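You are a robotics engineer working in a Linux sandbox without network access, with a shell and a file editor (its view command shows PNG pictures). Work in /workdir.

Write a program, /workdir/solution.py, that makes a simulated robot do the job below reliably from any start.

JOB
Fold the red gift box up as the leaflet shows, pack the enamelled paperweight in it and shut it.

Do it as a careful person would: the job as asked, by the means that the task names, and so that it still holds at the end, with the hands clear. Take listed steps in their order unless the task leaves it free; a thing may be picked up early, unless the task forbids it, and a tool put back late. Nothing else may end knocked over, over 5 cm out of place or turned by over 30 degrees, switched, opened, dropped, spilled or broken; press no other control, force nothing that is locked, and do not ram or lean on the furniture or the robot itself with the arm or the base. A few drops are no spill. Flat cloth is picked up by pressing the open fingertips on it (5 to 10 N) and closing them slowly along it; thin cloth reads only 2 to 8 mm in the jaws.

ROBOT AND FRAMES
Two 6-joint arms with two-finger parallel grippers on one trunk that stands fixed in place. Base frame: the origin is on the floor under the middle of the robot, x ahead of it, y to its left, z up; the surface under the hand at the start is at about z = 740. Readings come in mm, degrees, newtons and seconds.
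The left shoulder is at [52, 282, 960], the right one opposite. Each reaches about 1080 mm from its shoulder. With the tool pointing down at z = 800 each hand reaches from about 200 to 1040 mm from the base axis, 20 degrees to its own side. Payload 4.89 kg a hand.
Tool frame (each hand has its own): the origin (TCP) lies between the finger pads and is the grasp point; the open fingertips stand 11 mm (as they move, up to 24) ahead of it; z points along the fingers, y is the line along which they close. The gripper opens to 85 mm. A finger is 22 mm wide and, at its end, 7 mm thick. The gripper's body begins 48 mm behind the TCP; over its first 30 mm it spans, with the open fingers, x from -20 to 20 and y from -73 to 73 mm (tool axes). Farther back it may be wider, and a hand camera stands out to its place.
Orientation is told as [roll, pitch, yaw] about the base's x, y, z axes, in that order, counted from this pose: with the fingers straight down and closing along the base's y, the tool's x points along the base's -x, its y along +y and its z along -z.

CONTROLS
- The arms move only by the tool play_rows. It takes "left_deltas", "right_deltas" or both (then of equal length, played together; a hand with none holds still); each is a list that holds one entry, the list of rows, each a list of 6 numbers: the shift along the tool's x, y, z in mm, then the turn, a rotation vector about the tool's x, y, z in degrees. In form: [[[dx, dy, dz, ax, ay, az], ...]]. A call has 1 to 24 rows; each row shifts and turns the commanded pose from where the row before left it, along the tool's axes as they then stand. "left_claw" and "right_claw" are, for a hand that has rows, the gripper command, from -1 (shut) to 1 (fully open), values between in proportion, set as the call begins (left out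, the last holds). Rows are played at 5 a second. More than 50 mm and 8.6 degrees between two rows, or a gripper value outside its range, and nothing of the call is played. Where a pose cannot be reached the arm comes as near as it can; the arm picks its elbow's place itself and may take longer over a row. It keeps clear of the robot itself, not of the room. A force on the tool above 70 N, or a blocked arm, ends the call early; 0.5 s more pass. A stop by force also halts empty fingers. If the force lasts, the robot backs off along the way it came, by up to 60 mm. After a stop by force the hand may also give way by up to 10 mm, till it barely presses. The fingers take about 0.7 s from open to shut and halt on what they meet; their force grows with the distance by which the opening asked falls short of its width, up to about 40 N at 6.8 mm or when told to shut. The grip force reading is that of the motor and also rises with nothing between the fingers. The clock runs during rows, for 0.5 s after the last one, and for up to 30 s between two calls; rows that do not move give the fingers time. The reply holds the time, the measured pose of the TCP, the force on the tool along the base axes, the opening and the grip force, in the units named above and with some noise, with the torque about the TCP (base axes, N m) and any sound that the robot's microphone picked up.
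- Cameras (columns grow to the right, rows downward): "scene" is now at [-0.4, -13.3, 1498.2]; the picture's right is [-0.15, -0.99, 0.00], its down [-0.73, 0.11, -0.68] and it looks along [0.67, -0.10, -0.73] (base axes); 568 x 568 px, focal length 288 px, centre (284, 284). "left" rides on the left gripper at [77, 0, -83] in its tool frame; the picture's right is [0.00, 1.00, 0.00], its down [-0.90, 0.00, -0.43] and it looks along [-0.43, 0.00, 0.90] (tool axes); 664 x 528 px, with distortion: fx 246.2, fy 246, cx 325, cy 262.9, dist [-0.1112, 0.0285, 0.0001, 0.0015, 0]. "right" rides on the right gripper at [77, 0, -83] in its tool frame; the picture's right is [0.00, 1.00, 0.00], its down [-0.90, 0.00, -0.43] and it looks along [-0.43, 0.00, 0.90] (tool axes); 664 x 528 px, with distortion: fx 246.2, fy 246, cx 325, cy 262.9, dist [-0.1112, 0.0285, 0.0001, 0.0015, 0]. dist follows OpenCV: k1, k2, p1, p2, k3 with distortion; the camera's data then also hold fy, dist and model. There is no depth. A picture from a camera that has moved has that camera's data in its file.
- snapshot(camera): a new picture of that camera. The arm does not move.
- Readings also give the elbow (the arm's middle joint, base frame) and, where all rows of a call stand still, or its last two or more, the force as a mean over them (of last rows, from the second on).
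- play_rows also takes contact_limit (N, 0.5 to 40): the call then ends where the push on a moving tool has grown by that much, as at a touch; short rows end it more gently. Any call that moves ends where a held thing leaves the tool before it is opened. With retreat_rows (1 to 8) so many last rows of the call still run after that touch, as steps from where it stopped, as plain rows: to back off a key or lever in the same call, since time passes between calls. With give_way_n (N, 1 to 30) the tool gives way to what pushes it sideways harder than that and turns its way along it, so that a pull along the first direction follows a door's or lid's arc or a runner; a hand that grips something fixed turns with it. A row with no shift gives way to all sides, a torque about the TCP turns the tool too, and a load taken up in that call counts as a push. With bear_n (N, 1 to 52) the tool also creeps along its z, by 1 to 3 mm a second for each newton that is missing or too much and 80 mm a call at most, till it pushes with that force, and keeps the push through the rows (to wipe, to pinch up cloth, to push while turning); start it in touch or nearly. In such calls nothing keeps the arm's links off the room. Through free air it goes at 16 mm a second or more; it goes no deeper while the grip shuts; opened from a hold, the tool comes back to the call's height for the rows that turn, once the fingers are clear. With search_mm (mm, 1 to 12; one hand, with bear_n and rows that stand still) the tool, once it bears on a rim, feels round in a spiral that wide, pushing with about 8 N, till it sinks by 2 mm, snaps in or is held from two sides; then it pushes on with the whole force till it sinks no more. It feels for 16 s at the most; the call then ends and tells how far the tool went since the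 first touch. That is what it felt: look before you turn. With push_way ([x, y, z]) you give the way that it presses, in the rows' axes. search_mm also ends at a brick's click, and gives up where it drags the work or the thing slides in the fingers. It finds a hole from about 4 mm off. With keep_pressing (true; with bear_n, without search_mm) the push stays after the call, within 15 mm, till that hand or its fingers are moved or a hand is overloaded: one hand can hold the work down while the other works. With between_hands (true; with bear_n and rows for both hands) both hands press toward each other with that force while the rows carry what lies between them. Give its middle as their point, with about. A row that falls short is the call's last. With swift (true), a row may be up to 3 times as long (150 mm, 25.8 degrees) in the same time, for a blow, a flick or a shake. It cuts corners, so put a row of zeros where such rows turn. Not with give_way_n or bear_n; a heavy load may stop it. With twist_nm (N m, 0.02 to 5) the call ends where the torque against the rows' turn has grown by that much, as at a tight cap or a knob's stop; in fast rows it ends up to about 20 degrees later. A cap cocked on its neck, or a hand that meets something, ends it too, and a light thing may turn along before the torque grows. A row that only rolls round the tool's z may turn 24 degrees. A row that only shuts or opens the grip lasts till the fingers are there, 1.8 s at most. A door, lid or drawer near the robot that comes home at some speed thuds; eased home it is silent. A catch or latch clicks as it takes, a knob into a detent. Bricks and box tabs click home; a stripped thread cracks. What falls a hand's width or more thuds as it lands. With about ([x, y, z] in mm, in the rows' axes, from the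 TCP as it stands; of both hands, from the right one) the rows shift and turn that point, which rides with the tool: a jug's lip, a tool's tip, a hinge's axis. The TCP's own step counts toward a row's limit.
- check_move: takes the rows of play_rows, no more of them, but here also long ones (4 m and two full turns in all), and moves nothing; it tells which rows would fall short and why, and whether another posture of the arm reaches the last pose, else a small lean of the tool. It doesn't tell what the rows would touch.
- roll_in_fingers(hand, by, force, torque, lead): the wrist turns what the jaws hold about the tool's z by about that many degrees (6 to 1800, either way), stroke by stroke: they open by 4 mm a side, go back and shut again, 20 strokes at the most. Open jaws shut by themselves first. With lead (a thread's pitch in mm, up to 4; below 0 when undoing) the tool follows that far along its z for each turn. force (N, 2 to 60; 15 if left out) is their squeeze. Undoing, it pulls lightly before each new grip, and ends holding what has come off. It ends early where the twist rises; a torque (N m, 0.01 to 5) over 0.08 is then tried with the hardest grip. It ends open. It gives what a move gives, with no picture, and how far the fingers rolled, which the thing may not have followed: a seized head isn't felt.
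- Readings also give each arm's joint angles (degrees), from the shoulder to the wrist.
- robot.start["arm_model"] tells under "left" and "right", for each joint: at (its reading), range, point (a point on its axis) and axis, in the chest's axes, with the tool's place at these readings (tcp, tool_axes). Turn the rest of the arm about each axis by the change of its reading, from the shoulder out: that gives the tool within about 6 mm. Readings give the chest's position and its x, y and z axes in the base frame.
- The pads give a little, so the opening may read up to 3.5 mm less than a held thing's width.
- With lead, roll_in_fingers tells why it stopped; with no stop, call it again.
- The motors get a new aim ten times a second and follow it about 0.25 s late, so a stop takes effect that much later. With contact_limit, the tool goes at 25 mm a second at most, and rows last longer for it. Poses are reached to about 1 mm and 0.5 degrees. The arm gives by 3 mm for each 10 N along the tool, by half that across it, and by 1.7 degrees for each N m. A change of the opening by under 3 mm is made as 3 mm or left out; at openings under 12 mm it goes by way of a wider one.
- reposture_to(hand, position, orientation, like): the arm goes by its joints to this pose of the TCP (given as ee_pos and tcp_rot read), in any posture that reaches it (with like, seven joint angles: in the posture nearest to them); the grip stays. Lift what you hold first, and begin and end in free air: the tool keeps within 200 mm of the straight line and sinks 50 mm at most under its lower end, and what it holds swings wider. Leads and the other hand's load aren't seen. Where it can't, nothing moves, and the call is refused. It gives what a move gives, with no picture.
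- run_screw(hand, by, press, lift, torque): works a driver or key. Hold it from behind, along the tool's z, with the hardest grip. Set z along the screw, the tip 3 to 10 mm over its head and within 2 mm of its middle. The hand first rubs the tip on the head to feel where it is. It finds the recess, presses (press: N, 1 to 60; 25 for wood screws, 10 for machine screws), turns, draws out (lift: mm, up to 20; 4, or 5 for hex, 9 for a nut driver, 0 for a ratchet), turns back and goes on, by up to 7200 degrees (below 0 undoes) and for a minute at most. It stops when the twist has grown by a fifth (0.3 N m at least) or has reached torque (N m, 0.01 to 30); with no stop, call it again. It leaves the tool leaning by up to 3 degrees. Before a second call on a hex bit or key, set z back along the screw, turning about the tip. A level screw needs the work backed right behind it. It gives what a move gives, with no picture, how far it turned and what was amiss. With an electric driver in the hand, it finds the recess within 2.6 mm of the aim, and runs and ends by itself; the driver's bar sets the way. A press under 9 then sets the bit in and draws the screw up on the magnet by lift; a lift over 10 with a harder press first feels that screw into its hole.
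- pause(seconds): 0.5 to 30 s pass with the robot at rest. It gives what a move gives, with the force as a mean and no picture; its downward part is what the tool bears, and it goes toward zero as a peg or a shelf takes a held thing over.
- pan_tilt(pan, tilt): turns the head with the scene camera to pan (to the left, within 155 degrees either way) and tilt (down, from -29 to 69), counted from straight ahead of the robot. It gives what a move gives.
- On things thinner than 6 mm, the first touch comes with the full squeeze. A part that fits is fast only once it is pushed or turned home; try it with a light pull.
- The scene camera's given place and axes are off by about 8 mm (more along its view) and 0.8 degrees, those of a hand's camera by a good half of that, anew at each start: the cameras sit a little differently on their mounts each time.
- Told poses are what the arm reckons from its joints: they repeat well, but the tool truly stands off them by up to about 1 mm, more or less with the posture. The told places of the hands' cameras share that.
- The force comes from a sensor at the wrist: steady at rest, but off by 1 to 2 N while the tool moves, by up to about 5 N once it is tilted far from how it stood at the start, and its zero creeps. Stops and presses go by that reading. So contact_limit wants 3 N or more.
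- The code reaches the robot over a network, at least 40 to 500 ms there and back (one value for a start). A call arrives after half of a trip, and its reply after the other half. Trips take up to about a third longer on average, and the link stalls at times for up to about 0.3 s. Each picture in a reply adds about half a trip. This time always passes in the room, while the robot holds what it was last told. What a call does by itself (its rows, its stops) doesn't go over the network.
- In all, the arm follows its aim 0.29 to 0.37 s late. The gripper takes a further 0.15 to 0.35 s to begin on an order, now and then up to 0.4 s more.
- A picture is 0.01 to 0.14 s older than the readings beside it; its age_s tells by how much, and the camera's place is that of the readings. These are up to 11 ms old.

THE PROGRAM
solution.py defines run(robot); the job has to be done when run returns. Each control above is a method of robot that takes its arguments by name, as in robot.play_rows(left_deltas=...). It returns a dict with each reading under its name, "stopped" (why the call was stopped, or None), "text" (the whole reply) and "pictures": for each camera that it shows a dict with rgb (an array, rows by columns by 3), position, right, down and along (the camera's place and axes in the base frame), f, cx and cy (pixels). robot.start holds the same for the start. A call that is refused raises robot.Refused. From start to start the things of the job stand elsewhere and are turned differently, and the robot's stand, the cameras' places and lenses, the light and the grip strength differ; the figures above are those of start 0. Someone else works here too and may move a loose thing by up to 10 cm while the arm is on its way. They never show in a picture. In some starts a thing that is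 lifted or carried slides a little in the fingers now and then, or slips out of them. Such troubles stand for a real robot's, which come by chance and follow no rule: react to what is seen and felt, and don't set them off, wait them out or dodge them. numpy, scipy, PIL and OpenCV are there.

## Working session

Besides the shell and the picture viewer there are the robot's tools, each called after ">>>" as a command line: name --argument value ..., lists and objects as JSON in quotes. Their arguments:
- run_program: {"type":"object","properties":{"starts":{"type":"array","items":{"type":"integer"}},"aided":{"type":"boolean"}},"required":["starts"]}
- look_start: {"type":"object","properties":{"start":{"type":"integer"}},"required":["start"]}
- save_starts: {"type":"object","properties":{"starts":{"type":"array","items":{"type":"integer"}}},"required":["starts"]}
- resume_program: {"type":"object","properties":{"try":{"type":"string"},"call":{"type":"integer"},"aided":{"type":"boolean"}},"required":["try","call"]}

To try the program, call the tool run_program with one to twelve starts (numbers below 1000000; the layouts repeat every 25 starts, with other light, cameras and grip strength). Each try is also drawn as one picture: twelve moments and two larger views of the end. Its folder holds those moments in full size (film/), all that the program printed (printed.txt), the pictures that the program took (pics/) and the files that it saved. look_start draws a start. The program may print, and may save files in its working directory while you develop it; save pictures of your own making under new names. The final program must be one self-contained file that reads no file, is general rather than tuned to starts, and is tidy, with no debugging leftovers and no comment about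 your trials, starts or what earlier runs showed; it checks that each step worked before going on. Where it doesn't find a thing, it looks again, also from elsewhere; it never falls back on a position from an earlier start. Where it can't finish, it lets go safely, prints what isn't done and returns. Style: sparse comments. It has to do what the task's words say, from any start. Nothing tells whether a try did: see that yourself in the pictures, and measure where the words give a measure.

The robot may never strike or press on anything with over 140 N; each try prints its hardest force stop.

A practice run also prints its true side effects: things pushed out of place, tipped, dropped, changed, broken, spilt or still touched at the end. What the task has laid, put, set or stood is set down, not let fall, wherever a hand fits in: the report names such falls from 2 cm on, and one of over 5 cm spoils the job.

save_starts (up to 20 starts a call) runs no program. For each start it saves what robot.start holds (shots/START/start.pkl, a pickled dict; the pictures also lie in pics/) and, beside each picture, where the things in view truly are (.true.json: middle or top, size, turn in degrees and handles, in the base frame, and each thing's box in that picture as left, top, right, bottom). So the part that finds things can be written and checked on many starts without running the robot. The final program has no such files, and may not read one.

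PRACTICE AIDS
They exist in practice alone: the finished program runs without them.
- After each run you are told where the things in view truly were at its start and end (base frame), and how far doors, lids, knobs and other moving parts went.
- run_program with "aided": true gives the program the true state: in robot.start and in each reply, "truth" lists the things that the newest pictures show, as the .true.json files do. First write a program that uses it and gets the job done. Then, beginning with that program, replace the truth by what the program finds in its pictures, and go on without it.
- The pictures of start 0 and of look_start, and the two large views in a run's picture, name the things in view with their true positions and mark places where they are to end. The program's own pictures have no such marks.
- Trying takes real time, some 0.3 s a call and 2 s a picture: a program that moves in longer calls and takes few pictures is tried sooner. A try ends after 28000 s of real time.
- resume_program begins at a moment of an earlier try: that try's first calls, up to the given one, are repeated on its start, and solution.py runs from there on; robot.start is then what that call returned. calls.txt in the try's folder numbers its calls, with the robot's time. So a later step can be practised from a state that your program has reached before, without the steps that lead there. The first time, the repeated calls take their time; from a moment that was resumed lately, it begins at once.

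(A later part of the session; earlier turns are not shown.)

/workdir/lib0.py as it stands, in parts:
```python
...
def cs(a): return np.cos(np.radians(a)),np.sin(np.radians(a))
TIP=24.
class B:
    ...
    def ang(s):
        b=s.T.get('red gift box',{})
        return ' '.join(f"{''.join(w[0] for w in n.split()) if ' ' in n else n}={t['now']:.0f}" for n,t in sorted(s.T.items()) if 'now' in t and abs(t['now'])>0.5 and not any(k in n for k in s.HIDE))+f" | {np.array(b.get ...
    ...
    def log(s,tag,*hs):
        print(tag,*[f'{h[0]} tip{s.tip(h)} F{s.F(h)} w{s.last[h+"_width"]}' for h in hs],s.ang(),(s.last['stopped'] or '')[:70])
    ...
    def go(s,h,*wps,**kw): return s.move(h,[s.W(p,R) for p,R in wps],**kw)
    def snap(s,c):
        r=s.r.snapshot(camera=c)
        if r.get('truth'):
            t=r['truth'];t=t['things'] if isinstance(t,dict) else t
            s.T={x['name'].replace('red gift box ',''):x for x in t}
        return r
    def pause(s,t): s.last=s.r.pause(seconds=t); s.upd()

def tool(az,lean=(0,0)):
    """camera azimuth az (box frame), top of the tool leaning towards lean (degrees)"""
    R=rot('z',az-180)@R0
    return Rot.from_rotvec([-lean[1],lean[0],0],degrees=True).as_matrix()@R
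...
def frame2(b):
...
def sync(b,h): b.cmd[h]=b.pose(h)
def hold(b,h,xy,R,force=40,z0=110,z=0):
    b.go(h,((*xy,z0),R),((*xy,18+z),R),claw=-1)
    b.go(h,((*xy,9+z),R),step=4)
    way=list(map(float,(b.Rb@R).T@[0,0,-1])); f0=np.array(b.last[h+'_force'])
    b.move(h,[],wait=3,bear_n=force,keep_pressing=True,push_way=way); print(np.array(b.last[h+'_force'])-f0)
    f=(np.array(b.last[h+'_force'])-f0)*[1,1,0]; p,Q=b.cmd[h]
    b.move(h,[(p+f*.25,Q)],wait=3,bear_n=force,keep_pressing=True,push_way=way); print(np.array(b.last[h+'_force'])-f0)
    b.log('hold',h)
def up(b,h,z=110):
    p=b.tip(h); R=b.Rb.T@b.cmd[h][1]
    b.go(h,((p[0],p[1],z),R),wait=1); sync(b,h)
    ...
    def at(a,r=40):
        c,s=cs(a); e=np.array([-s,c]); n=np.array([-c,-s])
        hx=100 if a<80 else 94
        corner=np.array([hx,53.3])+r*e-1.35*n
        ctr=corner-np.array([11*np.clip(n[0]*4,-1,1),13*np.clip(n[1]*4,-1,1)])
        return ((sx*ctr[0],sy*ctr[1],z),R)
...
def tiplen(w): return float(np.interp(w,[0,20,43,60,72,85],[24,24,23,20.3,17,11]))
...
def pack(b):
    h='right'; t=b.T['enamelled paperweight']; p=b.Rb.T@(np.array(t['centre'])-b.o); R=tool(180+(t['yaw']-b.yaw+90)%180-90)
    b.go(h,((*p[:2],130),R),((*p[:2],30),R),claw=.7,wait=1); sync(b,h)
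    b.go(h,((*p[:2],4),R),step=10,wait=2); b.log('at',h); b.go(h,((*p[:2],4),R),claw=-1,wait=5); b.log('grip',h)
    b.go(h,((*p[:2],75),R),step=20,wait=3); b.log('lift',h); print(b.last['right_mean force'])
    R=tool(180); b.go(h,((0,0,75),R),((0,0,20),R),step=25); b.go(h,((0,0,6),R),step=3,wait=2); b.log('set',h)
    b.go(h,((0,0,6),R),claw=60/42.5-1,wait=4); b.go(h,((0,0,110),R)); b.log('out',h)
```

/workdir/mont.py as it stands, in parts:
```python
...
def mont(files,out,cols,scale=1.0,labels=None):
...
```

View /workdir/start0/pics/000_scene.png

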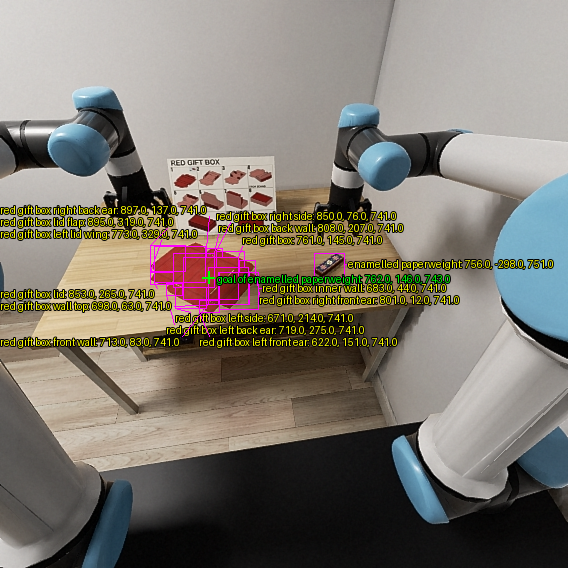

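```bash
cd /workdir && ls tmp | head -50; for r in 028 029 030; do echo == $r; tail -22 runs/${r}_start11/printed.txt | cut -c1-150; done
```

```text
a.png
b.png
grip.pkl
m.png
top.py
== 028
arc75 l tip[ -0.1 105.4 123. ] F[-0.1 -0.3 -0.8] w0.0 bw=14 llw=92 lid=8 lf=98 rlw=92 | [501 101 741] -11 t0 
arc90 l tip[ -0.5  68.1 127.5] F[-0.  -0.9 -0.5] w0.0 bw=14 llw=92 lid=8 lf=98 rlw=92 | [501 101 741] -11 t0 
more l tip[  0.   45.8 122.2] F[-0.1 -0.7 -1. ] w0.0 bw=14 llw=92 lid=8 lf=98 rlw=92 | [501 101 741] -11 t0 
more l tip[ -0.   46.  122.2] F[-0.  -0.8 -0.7] w0.0 bw=14 llw=92 lid=8 lf=98 rlw=92 | [502 102 741] -11 t0 
rel l tip[  0.  181.1  95.4] F[-0.4 -0.6 -0.3] w0.0 bw=14 llw=92 lid=8 lf=98 rlw=92 | [502 102 741] -11 t0 
[-2.9 -2.4 15.3]
[-1.8 -1.8 24.6]
hold r tip[  0.1 -58.1  44. ] F[-4.  -1.8 24.4] w0.0 bw=14 llw=92 lid=8 lf=98 rlw=92 | [502 101 742] -11 t0 
held l tip[ -0.1 181.5  94.6] F[-0.5 -0.3 -0.5] w0.0 bw=14 llw=92 lid=8 lf=98 rlw=92 | [502 101 742] -11 t0 
arc60 l tip[ -0.3 140.6 108.3] F[-0.6 -0.3 -0.6] w0.0 bw=14 llw=92 lid=8 lf=98 rlw=92 | [502 101 742] -11 t0 
arc75 l tip[  0.2 105.7 122.5] F[-0.  -0.4 -0.4] w0.0 bw=14 llw=92 lid=8 lf=98 rlw=92 | [502 101 742] -11 t0 
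arc90 l tip[  0.   68.  127.3] F[-0.1 -0.4 -1.2] w0.0 bw=14 llw=92 lid=8 lf=98 rlw=92 | [502 101 742] -11 t0 
lid105 l tip[  0.7  49.5 129.2] F[ 0.1 -0.3 -0.6] w0.0 bw=14 llw=92 lid=8 lf=98 rlw=92 | [502 101 742] -11 t0 
lid120 l tip[  0.4  27.8 120.5] F[-0.2 -0.9 -0.7] w0.0 bw=14 llw=92 lid=8 lf=98 rlw=92 | [502 101 742] -11 t0 
lid135 l tip[  0.2  10.3 107.4] F[-0.1 -0.6 -0.7] w0.0 bw=14 llw=92 lid=8 lf=98 rlw=92 | [502 102 742] -11 t0 
lid150 l tip[-0.1 -4.4 89.1] F[-0.1 -0.2 -0.6] w0.0 bw=14 llw=92 lid=8 lf=98 rlw=92 | [502 102 742] -11 t0 
lid158 l tip[ 0.2 -9.9 78.2] F[-0.4 -0.9 -0.6] w0.0 bw=14 llw=92 lid=8 lf=98 rlw=92 | [502 102 742] -11 t0 
lid164 l tip[  0.2 -13.2  69.1] F[-0.3 -0.3 -0.7] w0.0 bw=14 llw=92 lid=8 lf=98 rlw=92 | [502 102 742] -11 t0 
lid170 l tip[  0.5 -15.1  60.2] F[-0.1  0.1 -0.4] w0.0 bw=14 llw=92 lid=8 lf=98 rlw=92 | [502 102 742] -11 t0 
lid175 l tip[ -0.1 -16.4  53.3] F[-0.3  0.6  0.3] w0.0 bw=14 llw=92 lid=8 lf=98 rlw=92 | [502 102 742] -11 t0 
lid180 l tip[ -0.4 -16.4  45.5] F[-0.4  0.9  0.3] w0.0 bw=14 llw=92 lid=8 lf=98 rlw=92 | [502 102 742] -11 t0 
lid184 l tip[  0.1 -16.3  38.8] F[-0.   0.7  0.1] w0.0 bw=14 llw=92 lid=8 lf=98 rlw=92 | [502 102 742] -11 t0 
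== 029
arc75 l tip[  0.5 105.2 114.7] F[-0.1  0.5 -0.8] w0.0 bw=61 lid=21 lf=98 | [501 101 741] -11 t0 
arc90 l tip[  0.   67.8 119.8] F[-0.1  0.8 -1. ] w0.0 bw=79 lid=19 lf=98 | [501 101 741] -11 t0 
more l tip[  0.   37.2 115.4] F[-5.  36.   9.4] w0.0 bw=92 lid=21 lf=88 | [501 100 741] -11 t0 
more l tip[  0.9  35.3 115.9] F[-2.1 32.   9.8] w0.0 bw=92 lid=20 lf=91 | [502  97 741] -11 t0 
rel l tip[  0.1 170.6  79.5] F[-0.  -0.8 -0.7] w0.0 bw=50 lid=9 lf=98 | [502  97 741] -11 t0 
[-3.8 -2.3 20.8]
[-2.8 -1.9 25.6]
hold r tip[  0.3 -58.2  46.1] F[-4.1 -2.3 25.2] w0.0 bw=50 lid=9 lf=98 | [502  97 742] -11 t0 
held l tip[  0.3 170.6  79.3] F[-0.4 -0.5 -0.5] w0.0 bw=50 lid=9 lf=98 | [502  97 742] -11 t0 
arc60 l tip[ -0.2 139.4  99.7] F[-0.4 -0.2 -0.6] w0.0 bw=53 lid=9 lf=98 | [502  98 742] -11 t0 
arc75 l tip[  0.8 104.5 114.3] F[-0.4 -0.1 -0.7] w0.0 bw=67 lid=10 lf=98 | [502  98 742] -11 t0 
arc90 l tip[  0.6  67.  119.2] F[-0.5  0.1 -0.8] w0.0 bw=81 lid=12 lf=98 | [502  98 742] -11 t1 
lid105 l tip[  0.   49.2 126. ] F[-0.2  0.6 -0.7] w0.0 bw=88 lid=13 lf=98 | [502  98 743] -11 t1 
lid120 l tip[  0.2  28.9 118.4] F[0.2 0.6 1. ] w0.0 bw=91 lid=25 lf=98 | [502  98 742] -11 t1 
lid135 l tip[  0.4  11.  105.8] F[0.4 1.2 1. ] w0.0 bw=91 lid=41 lf=98 | [502  98 742] -11 t1 
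lid150 l tip[ 0.6 -2.5 88.2] F[0.4 1.1 0.6] w0.0 bw=91 lid=57 lf=98 | [502  98 742] -11 t1 
lid158 l tip[ 0.3 -7.7 78.5] F[-1.7  1.6  2.6] w0.0 bw=91 lid=65 lf=101 | [502  98 742] -11 t0 
lid164 l tip[  0.3 -11.2  69.3] F[0.4 0.7 0.9] w0.0 bw=91 lid=72 lf=102 | [502  98 742] -11 t0 
lid170 l tip[  0.4 -13.2  60.7] F[-0.   0.6  2.1] w0.0 bw=91 lid=78 lf=102 | [502  98 742] -11 t0 
lid175 l tip[  0.3 -13.9  53.7] F[0.1 1.5 3.3] w0.0 bw=90 lid=84 lf=105 | [502  98 741] -11 t0 
lid180 l tip[  0.1 -15.5  46.2] F[-0.2 -0.   1.6] w0.0 bw=91 lid=89 lf=98 | [502  98 741] -11 t0 
lid184 l tip[  0.6 -15.4  41.7] F[-2.1  0.3  6.5] w0.0 bw=91 lid=93 lf=98 | [502  98 741] -11 t0 
== 030
up44 l tip[ -0.6 -14.4  42. ] F[-0.8  1.9 -0.7] w0.0 bw=91 lid=93 lf=98 | [502  98 741] -11 t0 
up47 l tip[  0.2 -14.5  44.9] F[ 0.2  0.9 -0.4] w0.0 bw=90 lid=91 lf=98 | [502  98 741] -11 t0 
up52 l tip[ -0.3 -14.5  49.6] F[-0.1  0.9 -0.9] w0.0 bw=90 lid=88 lf=98 | [502  98 742] -11 t0 
up60 l tip[ -0.1 -14.7  57.7] F[-0.3 -0.3 -0.3] w0.0 bw=89 lid=83 lf=98 | [502  98 741] -11 t0 
up80 l tip[ -0.3 -14.7  77.7] F[-0.6 -0.3 -0.2] w0.0 bw=85 lid=75 lf=98 | [502  98 742] -11 t0 
up130 l tip[  0.1 -14.4 127.9] F[-0.6 -0.6 -0.6] w0.0 bw=52 lid=52 lf=98 | [502  98 741] -11 t0 
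off bw=52 lid=52 lf=98 | [502  98 741] -11 t0 
30s bw=52 lid=52 lf=98 | [502  98 741] -11 t0 
60s bw=52 lid=52 lf=98 | [502  98 741] -11 t0 
```

```bash
cd /workdir && cat util.py mont.py; ls runs/*/pics | head -60; cat shots/11/pics/000_scene.true.json | head -c 1500
```

```text
import json,cv2,numpy as np
def load(f):
    c=json.load(open(f.replace('.png','.json')));c={k:(np.array(v) if isinstance(v,list) else v) for k,v in c.items()}
    c['rgb']=cv2.imread(f)[...,::-1].copy();return c
def proj(c,P):
    d=P-c['position'];z=d@c['along'];x=d@c['right']/z;y=d@c['down']/z
    if 'dist' in c:
        k1,k2,p1,p2,k3=c['dist'];r=x*x+y*y;g=1+k1*r+k2*r*r+k3*r**3
        x,y=x*g+2*p1*x*y+p2*(r+2*x*x),y*g+p1*(r+2*y*y)+2*p2*x*y
    return np.stack([c['f']*x+c['cx'],c.get('fy',c['f'])*y+c['cy']],-1)
def rect(c,o,yaw,z,xr,yr,s):
    X,Y=np.meshgrid(np.arange(xr[0],xr[1],1/s),np.arange(yr[1],yr[0],-1/s));a=np.radians(yaw)
    P=np.stack([o[0]+X*np.cos(a)-Y*np.sin(a),o[1]+X*np.sin(a)+Y*np.cos(a),X*0+z],-1)
    uv=proj(c,P).astype(np.float32)
    return cv2.remap(c['rgb'],uv[...,0],uv[...,1],cv2.INTER_CUBIC)
import sys,cv2,numpy as np
def mont(files,out,cols,scale=1.0,labels=None):
    ims=[cv2.imread(f) if isinstance(f,str) else f for f in files]
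    ims=[cv2.resize(i,None,fx=scale,fy=scale,interpolation=cv2.INTER_AREA if scale<1 else cv2.INTER_CUBIC) for i in ims]
    h=max(i.shape[0] for i in ims);w=max(i.shape[1] for i in ims)
    rows=(len(ims)+cols-1)//cols
    M=np.zeros((rows*h,cols*w,3),np.uint8)
    for k,i in enumerate(ims):
        r,c=divmod(k,cols);M[r*h:r*h+i.shape[0],c*w:c*w+i.shape[1]]=i
        if labels: cv2.putText(M,str(labels[k]),(c*w+4,r*h+16),0,0.55,(0,255,255),2)
    cv2.imwrite(out,M)
runs/003_start17/pics:
000_left.json
000_left.png
000_right.json
000_right.png
000_scene.json
000_scene.png
002_left.json
002_left.png
004_left.json
004_left.png
007_left.json
007_left.png
009_left.json
009_left.png
011_left.json
011_left.png
014_left.json
014_left.png
016_left.json
016_left.png
018_left.json
018_left.png
019_scene.json
019_scene.png

runs/004_start4/pics:
000_left.json
000_left.png
000_right.json
000_right.png
000_scene.json
000_scene.png
017_right.json
017_right.png
034_right.json
034_right.png
035_left.json
035_left.png
036_scene.json
036_scene.png

runs/005_start4/pics:
000_left.json
000_left.png
000_right.json
000_right.png
000_scene.json
000_scene.png
009_right.json
009_right.png
022_right.json
022_right.png
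023_left.json
023_left.png
062_right.json
062_right.png
063_left.json
063_left.png
064_scene.json
{"time_s": 0.0, "things": [{"name": "red gift box", "centre": [495.0, 101.0, 741.0], "size": [183.0, 113.0, 3.0], "yaw": -11.0, "tilt": 0, "foot_top_z": [740.0, 743.0], "box": [187, 264, 231, 316]}, {"name": "enamelled paperweight", "centre": [499.0, -238.0, 751.0], "size": [130.0, 42.0, 22.0], "yaw": 11.0, "tilt": 0, "foot_top_z": [740.0, 762.0], "box": [303, 250, 334, 287]}, {"name": "red gift box inside", "top": [496.0, 102.0, 743.0], "size": [156.0, 76.0], "yaw": -11.0}, {"name": "red gift box right back ear", "centre": [621.0, 156.0, 741.0], "handles": [[620.0, 175.0, 741.0]], "moves": "turns", "axis": [0.98, -0.18, 0.0], "pivot": [617.0, 132.0, 741.0], "now": 0.0, "shut_open": [90.0, 0.0], "box": [181, 255, 199, 265]}, {"name": "red gift box back wall", "centre": [510.0, 178.0, 741.0], "moves": "turns", "axis": [0.98, -0.18, 0.0], "pivot": [506.0, 156.0, 741.0], "now": -0.0, "shut_open": [90.0, 0.0], "box": [171, 265, 196, 317]}, {"name": "red gift box right lid wing", "centre": [625.0, 233.0, 741.0], "handles": [[638.0, 240.0, 741.0]], "moves": "turns", "axis": [-0.18, -0.98, 0.0], "pivot": [609.0, 233.0, 741.0], "now": 0.0, "shut_open": [90.0, 0.0], "box": [152, 258, 180, 266]}, {"name": "red gift box right side", "centre": [607.0, 80.0, 741.0], "moves": "turns", "axis": [-0.18, -0.98, 0.0], "pivot": [585.0, 84.0, 741.0], "now": 0.0, "shut_open": [90.0, 0.0], "box": [197, 254, 231, 265]}, {"name": "red gift box lid", "centre": [523.0, 249.0, 741.0], "moves": "turns", 
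```

```bash
cd /workdir && python3 -c "
from mont import *
import glob
mont(sorted(glob.glob('runs/003_start17/pics/0[01]*_left.png'))[1:],'tmp/a.png',4,0.5)"
```

```text
(no output)
```

View /workdir/tmp/a.png

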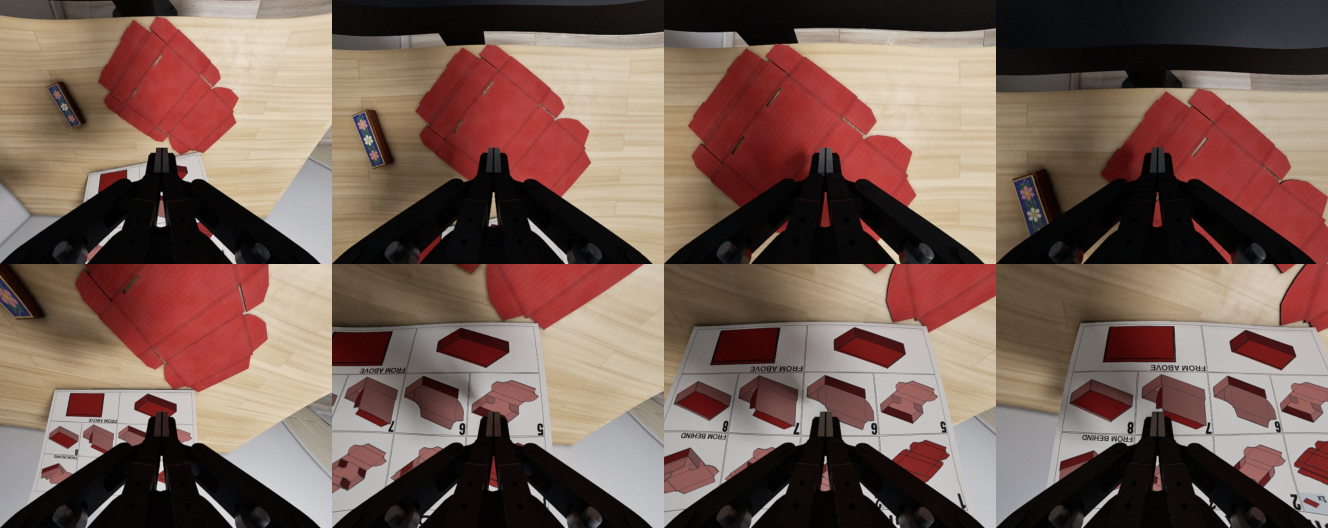

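```bash
cd /workdir && python3 -c "
from mont import *
a=cv2.imread('runs/003_start17/pics/016_left.png')[::-1,::-1][40:420,100:664]
b=cv2.imread('runs/003_start17/pics/018_left.png')[::-1,::-1][40:420,100:664]
mont([a.copy(),b.copy()],'tmp/a.png',2,1.4)"
```

```text
(no output)
```

View /workdir/tmp/a.png

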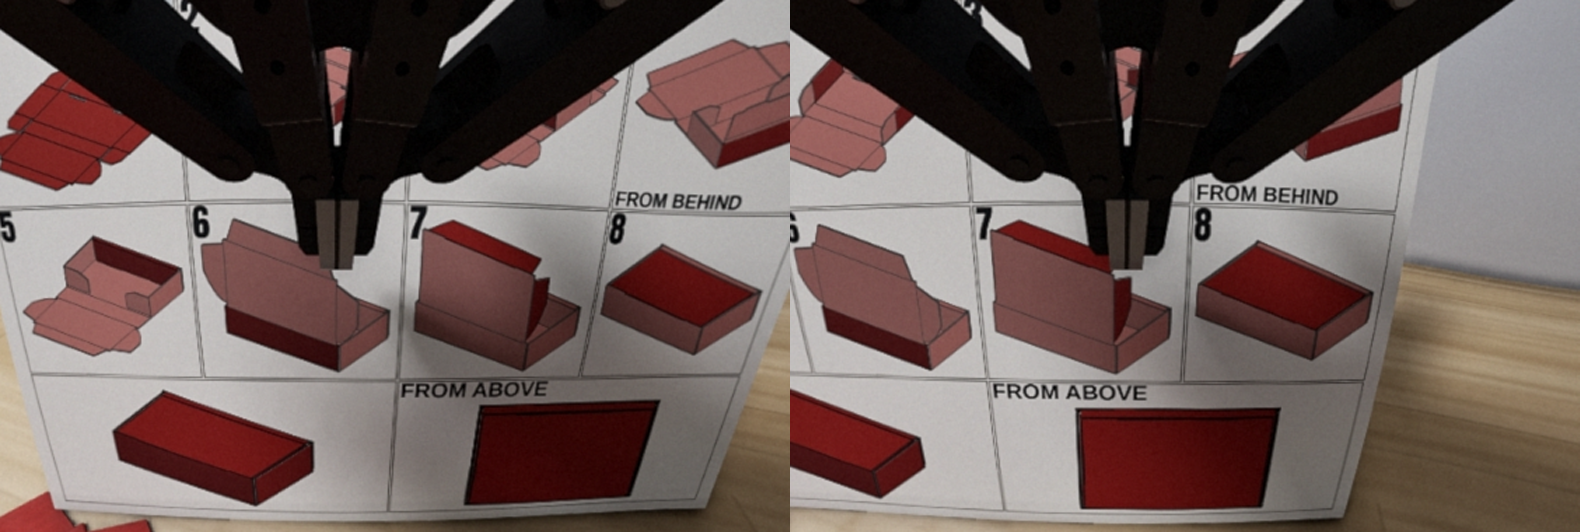

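```bash
cd /workdir && sed -n '178,196p' runs/031_start11/calls.txt | cut -c1-150
```

```text
178 383.7 s play_rows
179 385.0 s play_rows
180 386.3 s play_rows
181 390.0 s play_rows
182 392.7 s play_rows
183 398.0 s play_rows
184 401.7 s pause
185 404.0 s play_rows
186 405.7 s play_rows
187 407.4 s play_rows
188 411.7 s play_rows
189 414.4 s play_rows
190 415.9 s play_rows
191 417.5 s play_rows
192 419.2 s play_rows
193 419.4 s snapshot
194 421.7 s play_rows
195 424.0 s play_rows
196 425.9 s play_rows
```

```bash
cd /workdir && cat > exp.py <<'E'
def run(robot):
    b=B(robot); b.HIDE=('ear','side','top','inner','front'); b.snap('scene'); frame2(b)
    hold(b,'right',(0,10),tool(-90,(0,-35))); b.snap('scene'); frame2(b)
    R=tool(90); h='left'; at=lambda y,z:((0,y+11,z),R)
    b.go(h,at(232,110),at(232,12))
    for p in [(211,12),(200,30),(183,55),(158,85),(126,108),(95,120),(60,122),(45,122)]:
        b.go(h,at(*p),step=15); b.log(str(p),h)
    b.pause(5)
    b.go(h,at(70,122),at(130,105),at(170,80),step=25); b.log('rel',h)
    b.go('left',((0,230,120),tool(90,(0,20))))
    up(b,'right',130); b.snap('scene'); frame2(b); pack(b); b.snap('right')
E
cat lib0.py exp.py > solution.py
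```

```text
(no output)
```

>>> resume_program --try "031_start11" --call 188 --aided true

```text
start 11: the program ran to its end; ended at 468 s after 29 calls; force stops 0; side effects: none; picture: runs/032_start11/film.png
truly, at the start (base frame, mm): red gift box middle [495.0, 101.0, 741.0], turned -11.0 degrees; enamelled paperweight middle [499.0, -238.0, 751.0], turned 11.0 degrees; red gift box inside top [496.0, 102.0, 743.0], turned -11.0 degrees; red gift box right back ear middle [621.0, 156.0, 741.0], turned to 0.0 degrees (shut 90.0, open 0.0); red gift box back wall middle [510.0, 178.0, 741.0], turned to -0.0 degrees (shut 90.0, open 0.0); red gift box right lid wing middle [625.0, 233.0, 741.0], turned to 0.0 degrees (shut 90.0, open 0.0); red gift box right side middle [607.0, 80.0, 741.0], turned to 0.0 degrees (shut 90.0, open 0.0); red gift box lid middle [523.0, 249.0, 741.0], turned to -0.0 degrees (shut 90.0, open 0.0); red gift box lid flap middle [536.0, 317.0, 741.0], turned to 0.0 degrees (shut 90.0, open 0.0); red gift box right front ear middle [592.0, 1.0, 741.0], turned to -0.0 degrees (shut 90.0, open 0.0); red gift box front wall middle [481.0, 24.0, 741.0], turned to -0.0 degrees (shut 90.0, open 0.0); red gift box left back ear middle [399.0, 198.0, 741.0], turned to 0.0 degrees (shut 90.0, open 0.0); red gift box left lid wing middle [423.0, 271.0, 741.0], turned to 0.0 degrees (shut 90.0, open 0.0); red gift box wall top middle [476.0, -1.0, 741.0], turned to -0.0 degrees (shut 90.0, open 0.0); red gift box left side middle [384.0, 122.0, 741.0], turned to 0.0 degrees (shut 90.0, open 0.0); red gift box inner wall middle [472.0, -25.0, 741.0], turned to -0.0 degrees (shut 90.0, open 0.0)
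truly, at the end (base frame, mm): red gift box middle [501.0, 101.0, 741.0], turned -11.0 degrees; enamelled paperweight middle [503.0, 100.0, 754.0], turned -11.0 degrees; red gift box inside top [501.0, 102.0, 743.0], turned -11.0 degrees; red gift box wall top middle [491.0, 48.0, 785.0], turned to 85.8 degrees (shut 90.0, open 0.0); red gift box inner wall middle [491.0, 52.0, 764.0], turned to 93.2 degrees (shut 90.0, open 0.0); red gift box front wall middle [490.0, 45.0, 763.0], turned to 89.3 degrees (shut 90.0, open 0.0); red gift box lid flap middle [541.0, 308.0, 757.0], turned to 60.6 degrees (shut 90.0, open 0.0); red gift box right back ear middle [577.0, 139.0, 763.0], turned to 93.8 degrees (shut 90.0, open 0.0); red gift box left front ear middle [428.0, 60.0, 762.0], turned to 89.6 degrees (shut 90.0, open 0.0); red gift box left back ear middle [445.0, 164.0, 762.0], turned to 93.9 degrees (shut 90.0, open 0.0); red gift box right side middle [591.0, 83.0, 763.0], turned to 88.9 degrees (shut 90.0, open 0.0); red gift box left side middle [411.0, 118.0, 763.0], turned to 91.6 degrees (shut 90.0, open 0.0); red gift box back wall middle [515.0, 178.0, 742.0], turned to 0.3 degrees (shut 90.0, open 0.0); red gift box lid middle [529.0, 249.0, 742.0], turned to -0.4 degrees (shut 90.0, open 0.0); red gift box right lid wing middle [615.0, 235.0, 757.0], turned to 91.7 degrees (shut 90.0, open 0.0); red gift box left lid wing middle [445.0, 268.0, 757.0], turned to 91.4 degrees (shut 90.0, open 0.0)
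truly, parts that move: red gift box right back ear turns from 90 (shut) to 0 (open) degrees: 0 at the start, 0 to 93.8 on the way, 93.8 at the end; red gift box back wall turns from 90 (shut) to 0 (open) degrees: -0 at the start, -0.2 to 7.1 on the way, 0.3 at the end; red gift box right lid wing turns from 90 (shut) to 0 (open) degrees: 0 at the start, 0 to 91.7 on the way, 91.7 at the end; red gift box right side turns from 90 (shut) to 0 (open) degrees: 0 at the start, 0 to 88.9 on the way, 88.9 at the end; red gift box lid turns from 90 (shut) to 0 (open) degrees: -0 at the start, -0.4 to 13.1 on the way, -0.4 at the end; red gift box lid flap turns from 90 (shut) to 0 (open) degrees: 0 at the start, 0 to 116.5 on the way, 60.6 at the end; red gift box right front ear turns from 90 (shut) to 0 (open) degrees: -0 at the start, -0 to -0 on the way, -0 at the end; red gift box front wall turns from 90 (shut) to 0 (open) degrees: -0 at the start, -0 to 89.3 on the way, 89.3 at the end
[-6.4 -2.3 34.5]
[-4.3 -2.6 38.8]
hold r tip[ 0.4 10.2  8.9] F[-6.5 -3.2 40.2] w0.0 llw=91 lf=57 rlw=92 | [501 101 741] -11 t0 
(211, 12) l tip[ -0.5 221.8  12.2] F[0.3 1.6 0.1] w0.0 llw=91 lf=78 rlw=92 | [501 101 741] -11 t0 
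(200, 30) l tip[ -0.7 212.1  30.8] F[-1.7  5.6  0.2] w0.0 bw=3 llw=91 lid=6 lf=89 rlw=92 | [501 101 741] -11 t0 
(183, 55) l tip[ -0.4 194.8  55.7] F[-0.7  4.   0.6] w0.0 bw=7 llw=91 lid=13 lf=116 rlw=92 | [501 101 741] -11 t0 
(158, 85) l tip[ -0.2 169.3  84.6] F[ 0.3 -0.6 -1.1] w0.0 llw=91 lf=61 rlw=92 | [501 101 741] -11 t0 
(126, 108) l tip[ -0.6 136.5 107.6] F[-0.3 -0.6 -0.3] w0.0 llw=91 lf=61 rlw=92 | [501 101 741] -11 t0 
(95, 120) l tip[ -0.4 105.9 119.7] F[ 0.2 -1.  -0.7] w0.0 llw=91 lf=61 rlw=92 | [501 101 741] -11 t0 
(60, 122) l tip[ -0.5  70.8 121.7] F[-0.2 -1.4 -0.7] w0.0 llw=91 lf=61 rlw=92 | [501 101 741] -11 t0 
(45, 122) l tip[ -1.   55.8 121.5] F[-0.1 -0.7 -0.2] w0.0 llw=91 lf=61 rlw=92 | [501 101 741] -11 t0 
rel l tip[ -0.2 180.5  79.5] F[ 0.2 -1.1 -0.5] w0.0 llw=91 lf=61 rlw=92 | [501 101 741] -11 t0 
at r tip[  62.5 -332.6    3.9] F[0.7 0.3 0.2] w72.5 llw=91 lf=61 rlw=92 | [501 101 741] -11 t0 
grip r tip[  62.6 -332.5    4. ] F[1.1 0.3 0.1] w42.0 llw=91 lf=61 rlw=92 | [501 101 741] -11 t0 
lift r tip[  62.9 -332.8   74.7] F[ 0.4  1.4 -2.1] w42.0 llw=91 lf=61 rlw=92 | [501 101 741] -11 t0 
[0.43, 1.06, -2.06]
set r tip[1.4 0.5 7.1] F[ 0.6 -1.   3.1] w42.0 llw=91 lf=61 rlw=92 | [501 101 741] -11 t0 
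out r tip[  1.3  -0.1 108.7] F[ 0.7  0.2 -1.4] w60.5 llw=91 lf=61 rlw=92 | [501 101 741] -11 t0
```

```bash
cd /workdir && cat > exp.py <<'E'
def pinch_lift(b,h):
    def at(bw,lid,psi):
        c,s=cs(bw); c2,s2=cs(bw+lid); c3,s3=cs(psi)
        return ((0,56.5+43.1*c+103.4*c2+16.5*c3,1.35+43.1*s+103.4*s2+16.5*s3),tool(180,(0,90-psi)))
    p,R=at(0,0,75)
    b.go(h,(np.add(p,(0,10,100)),R),claw=36/42.5-1); b.go(h,(np.add(p,(0,8,30)),R),(p,R),step=20,wait=1)
    b.go(h,(p,R),wait=4,claw=-1); b.log('pinch',h)
    for k in [(0,12,83),(0,25,90),(15,25,98),(30,25,105),(45,25,110),(60,25,115)]:
        b.go(h,at(*k),step=12); b.log(str(k),h)
    b.go(h,at(50,25,115),at(40,22,112),at(32,18,108),step=15,wait=1); b.log('down',h)
    p,R=at(32,18,108); b.go(h,(p,R),wait=3,claw=50/42.5-1); b.log('open',h)
    b.go(h,(np.add(p,(0,0,50)),R),(np.add(p,(0,90,60)),tool(90)),claw=None); b.log('off',h)
def run(robot):
    b=B(robot); b.HIDE=('ear','side','top','inner','front','wing'); b.snap('scene'); frame2(b)
    hold(b,'right',(0,10),tool(-90,(0,-35))); b.snap('scene'); frame2(b)
    h='left'; pinch_lift(b,h)
    R=tool(90); at=lambda y,z:((0,y+11,z),R)
    b.go(h,at(215,120),at(215,60),claw=-1)
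    for p in [(175,62),(158,85),(126,108),(95,120),(60,122),(42,122)]:
        b.go(h,at(*p),step=15); b.log(str(p),h)
    b.pause(5)
    b.go(h,at(70,122),at(130,105),at(170,80),step=25); b.log('rel',h)
    b.go('left',((0,230,120),tool(90,(0,20))))
    up(b,'right',130); b.snap('scene'); frame2(b); pack(b); b.snap('right')
E
cat lib0.py exp.py > solution.py
```

```text
(no output)
```

>>> resume_program --try "031_start11" --call 188 --aided true

```text
start 11: the program ran to its end; ended at 492 s after 39 calls; force stops 0; side effects: none; picture: runs/033_start11/film.png
truly, at the start (base frame, mm): red gift box middle [495.0, 101.0, 741.0], turned -11.0 degrees; enamelled paperweight middle [499.0, -238.0, 751.0], turned 11.0 degrees; red gift box inside top [496.0, 102.0, 743.0], turned -11.0 degrees; red gift box right back ear middle [621.0, 156.0, 741.0], turned to 0.0 degrees (shut 90.0, open 0.0); red gift box back wall middle [510.0, 178.0, 741.0], turned to -0.0 degrees (shut 90.0, open 0.0); red gift box right lid wing middle [625.0, 233.0, 741.0], turned to 0.0 degrees (shut 90.0, open 0.0); red gift box right side middle [607.0, 80.0, 741.0], turned to 0.0 degrees (shut 90.0, open 0.0); red gift box lid middle [523.0, 249.0, 741.0], turned to -0.0 degrees (shut 90.0, open 0.0); red gift box lid flap middle [536.0, 317.0, 741.0], turned to 0.0 degrees (shut 90.0, open 0.0); red gift box right front ear middle [592.0, 1.0, 741.0], turned to -0.0 degrees (shut 90.0, open 0.0); red gift box front wall middle [481.0, 24.0, 741.0], turned to -0.0 degrees (shut 90.0, open 0.0); red gift box left back ear middle [399.0, 198.0, 741.0], turned to 0.0 degrees (shut 90.0, open 0.0); red gift box left lid wing middle [423.0, 271.0, 741.0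], turned to 0.0 degrees (shut 90.0, open 0.0); red gift box wall top middle [476.0, -1.0, 741.0], turned to -0.0 degrees (shut 90.0, open 0.0); red gift box left side middle [384.0, 122.0, 741.0], turned to 0.0 degrees (shut 90.0, open 0.0); red gift box inner wall middle [472.0, -25.0, 741.0], turned to -0.0 degrees (shut 90.0, open 0.0)
truly, at the end (base frame, mm): red gift box middle [501.0, 100.0, 741.0], turned -11.0 degrees; enamelled paperweight middle [501.0, 100.0, 754.0], turned -11.0 degrees; red gift box inside top [501.0, 102.0, 743.0], turned -11.0 degrees; red gift box lid flap middle [527.0, 241.0, 870.0], turned to 57.0 degrees (shut 90.0, open 0.0); red gift box wall top middle [491.0, 48.0, 785.0], turned to 85.8 degrees (shut 90.0, open 0.0); red gift box inner wall middle [491.0, 52.0, 764.0], turned to 93.2 degrees (shut 90.0, open 0.0); red gift box front wall middle [490.0, 45.0, 763.0], turned to 89.3 degrees (shut 90.0, open 0.0); red gift box lid middle [523.0, 217.0, 813.0], turned to 7.5 degrees (shut 90.0, open 0.0); red gift box back wall middle [514.0, 171.0, 757.0], turned to 45.2 degrees (shut 90.0, open 0.0); red gift box left front ear middle [428.0, 60.0, 762.0], turned to 89.6 degrees (shut 90.0, open 0.0); red gift box right back ear middle [577.0, 139.0, 763.0], turned to 93.7 degrees (shut 90.0, open 0.0); red gift box left back ear middle [445.0, 163.0, 762.0], turned to 93.9 degrees (shut 90.0, open 0.0); red gift box left side middle [411.0, 117.0, 763.0], turned to 91.5 degrees (shut 90.0, open 0.0); red gift box right side middle [591.0, 83.0, 763.0], turned to 88.9 degrees (shut 90.0, open 0.0); red gift box left lid wing middle [436.0, 222.0, 824.0], turned to 91.4 degrees (shut 90.0, open 0.0); red gift box right lid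 wing middle [606.0, 190.0, 824.0], turned to 91.6 degrees (shut 90.0, open 0.0)
truly, parts that move: red gift box right back ear turns from 90 (shut) to 0 (open) degrees: 0 at the start, 0 to 93.8 on the way, 93.7 at the end; red gift box back wall turns from 90 (shut) to 0 (open) degrees: -0 at the start, -0.2 to 87.5 on the way, 45.2 at the end; red gift box right lid wing turns from 90 (shut) to 0 (open) degrees: 0 at the start, 0 to 91.7 on the way, 91.6 at the end; red gift box right side turns from 90 (shut) to 0 (open) degrees: 0 at the start, 0 to 88.9 on the way, 88.9 at the end; red gift box lid turns from 90 (shut) to 0 (open) degrees: -0 at the start, -0 to 20.1 on the way, 7.5 at the end; red gift box lid flap turns from 90 (shut) to 0 (open) degrees: 0 at the start, 0 to 74.4 on the way, 57 at the end; red gift box right front ear turns from 90 (shut) to 0 (open) degrees: -0 at the start, -0 to -0 on the way, -0 at the end; red gift box front wall turns from 90 (shut) to 0 (open) degrees: -0 at the start, -0 to 89.3 on the way, 89.3 at the end
[-6.4 -2.3 34.5]
[-4.3 -2.6 38.8]
hold r tip[ 0.4 10.2  8.9] F[-6.5 -3.2 40.2] w0.0 lf=57 | [501 101 741] -11 t0 
pinch l tip[  0.5 207.   17.7] F[ 1.3 -0.9  0.1] w2.8 lf=74 | [501 101 741] -11 t0 
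(0, 12, 83) l tip[  0.4 202.9  39. ] F[ 2.8 -0.5 -0.7] w3.1 bw=5 lid=5 lf=73 | [501 101 741] -11 t0 
(0, 25, 90) l tip[  0.4 194.7  62. ] F[0.9 4.2 0. ] w3.1 bw=10 lid=11 lf=70 | [501 101 741] -11 t0 
(15, 25, 98) l tip[  0.3 175.7  95.6] F[ 3.1  1.6 -0.9] w2.8 bw=20 lid=18 lf=60 | [501 101 741] -11 t0 
(30, 25, 105) l tip[  0.2 149.3 123.5] F[ 3.8  1.  -1.3] w2.8 bw=34 lid=20 lf=52 | [501 101 741] -11 t0 
(45, 25, 110) l tip[  0.1 116.4 144.9] F[ 2.5  0.2 -1.5] w3.1 bw=49 lid=20 lf=42 | [501 101 741] -11 t0 
(60, 25, 115) l tip[ -0.1  80.5 156.6] F[ 3.1  1.1 -0.1] w3.1 bw=64 lid=20 lf=32 | [501 101 741] -11 t0 
down l tip[ -0.4 153.7 119.8] F[-2.7  0.6  0.3] w3.1 bw=37 lid=12 lf=60 | [501 101 741] -11 t0 
open l tip[ -0.3 154.3 119.1] F[-0.4 -1.5 -1.1] w50.1 bw=26 lid=7 lf=57 | [501 101 741] -11 t0 
off l tip[  0.6 243.8 179.2] F[-0.3 -1.2 -0.7] w50.1 bw=26 lid=7 lf=57 | [501 101 741] -11 t0 
(175, 62) l tip[ -0.1 186.2  62.6] F[-0.4  0.7  0.3] w0.0 bw=30 lid=9 lf=61 | [501 101 741] -11 t0 
(158, 85) l tip[  0.1 168.4  85.3] F[-0.2  0.2 -1.1] w0.0 bw=40 lid=10 lf=57 | [501 101 741] -11 t0 
(126, 108) l tip[  0.2 136.2 109. ] F[ 0.1  0.  -0.9] w0.0 bw=53 lid=13 lf=57 | [501 101 741] -11 t0 
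(95, 120) l tip[  0.  105.6 120.8] F[-0.1  0.6 -0.9] w0.0 bw=64 lid=15 lf=57 | [501 101 741] -11 t0 
(60, 122) l tip[ -0.6  70.5 122.7] F[ 0.5  0.8 -0.5] w0.0 bw=79 lid=16 lf=57 | [501 101 741] -11 t0 
(42, 122) l tip[ -0.6  53.  122.5] F[ 0.5  0.6 -0.5] w0.0 bw=87 lid=16 lf=57 | [501 101 741] -11 t0 
rel l tip[ -0.  180.6  80.9] F[-0.1 -0.4 -0.3] w0.0 bw=45 lid=8 lf=57 | [501 101 741] -11 t0 
at r tip[  61.7 -332.8    4. ] F[ 0.2  0.9 -0.5] w72.0 bw=45 lid=8 lf=57 | [501 100 741] -11 t0 
grip r tip[  61.7 -332.7    4.1] F[-0.2  0.8  1. ] w42.0 bw=45 lid=8 lf=57 | [501 100 741] -11 t0 
lift r tip[  61.6 -333.    75.2] F[ 1.   0.1 -2.7] w42.0 bw=45 lid=8 lf=57 | [501 100 741] -11 t0 
[0.6, 0.17, -2.34]
set r tip[-0.6  0.4  7.1] F[0.4 1.  2.9] w42.0 bw=45 lid=8 lf=57 | [501 100 741] -11 t0 
out r tip[ -0.5   0.1 109.3] F[ 1.5  0.7 -0.8] w60.5 bw=45 lid=8 lf=57 | [501 100 741] -11 t0
```

```bash
cd /workdir && cp exp.py exp_pinch.py && tail -3 runs/033_start11/calls.txt && cat > exp.py <<'E'
def A_at(y,z,w=60,lam=35):
    c,s=cs(lam); t=TIP-tiplen(w)
    return ((0,y+(w/2+3.5)*c-t*s,z-(w/2+3.5)*s-t*c),tool(180,(0,lam)))
def on_lid(bw,lid,r,lam=35):
    c,s=cs(bw); c2,s2=cs(bw+lid); off=1.35+3.5*abs(cs(180-bw-lid-lam)[1])
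    return A_at(56.5+43.1*c+r*c2+off*s2,1.35+43.1*s+r*s2-off*c2,60,lam)
def final(e):
    c,s=cs(e); y=58.5-63.5*cs(35)[0]
    return A_at(y,44.45+(56.5-y)*s/c+(1.35+3.5*abs(cs(e-35)[1]))/c)
def face(y,z,lean=-8):
    c,s=cs(lean); return ((0,y-11*c,z+11*s),tool(-90,(0,lean)))
def run(robot):
    b=B(robot); b.HIDE=('ear','side','top','inner','front','wing'); b.snap('scene'); frame2(b)
    h='left'; g='right'
    hold(b,g,(0,-58),tool(-90,(0,-30)),force=25,z=40); b.snap('scene'); frame2(b)
    p,R=on_lid(45,8,88); b.go(h,(np.add(p,(0,60,30)),R),(np.add(p,(0,20,-5)),R),claw=60/42.5-1)
    for k in [(45,8,88),(60,13,88),(75,15,88),(88,17,88),(90,30,80),(90,43,62)]:
        b.go(h,on_lid(*k),step=15); b.log(str(k),h)
    b.go(h,final(38),step=8,wait=1); b.log('38',h)
    b.go(g,((0,-70,62),tool(-90,(0,-30))),face(-85,66),step=15,wait=1); sync(b,g); b.log('R off',h)
    b.go(h,final(27),step=8,wait=1); b.log('27',h)
    for p in [(-70,66),(-66,63),(-62,58),(-56,54),(-50,52),(-44,51)]:
        b.go(g,face(*p),step=5,wait=1); b.log(str(p),h,g)
    for e in (22,18,14):
        b.go(h,final(e),step=4,wait=1); b.log(str(e),h,g)
    b.go(g,face(-56,54),face(-62,90),step=10,wait=1); b.log('R off',h,g); b.snap('scene')
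    for e in (10,6):
        b.go(h,final(e),step=4,wait=1); b.log(str(e),h,g)
    b.go(g,((0,-34,90),tool(-90,(0,-8))),((0,-34,62),tool(-90,(0,-8))),wait=1)
    for z in (55,50,47,45,43):
        b.go(g,((0,-34,z),tool(-90,(0,-8))),step=3,wait=1); b.log(str(z),h,g)
    b.go(g,((0,-34,52),tool(-90,(0,-8))),((0,-60,120),tool(-90,(0,-8))),step=15); b.log('R off',h)
    p,R=final(6); b.go(h,(np.add(p,(0,8,8)),R),step=5,wait=2); b.log('L off',h)
    b.go(h,(np.add(p,(0,50,70)),R))
    for i in range(3): b.snap('scene'); print(b.ang()); b.pause(20)
    b.snap('right')
E
cat lib0.py exp.py > solution.py
```

```text
225 490.1 s play_rows
226 491.6 s play_rows
227 491.8 s snapshot
```

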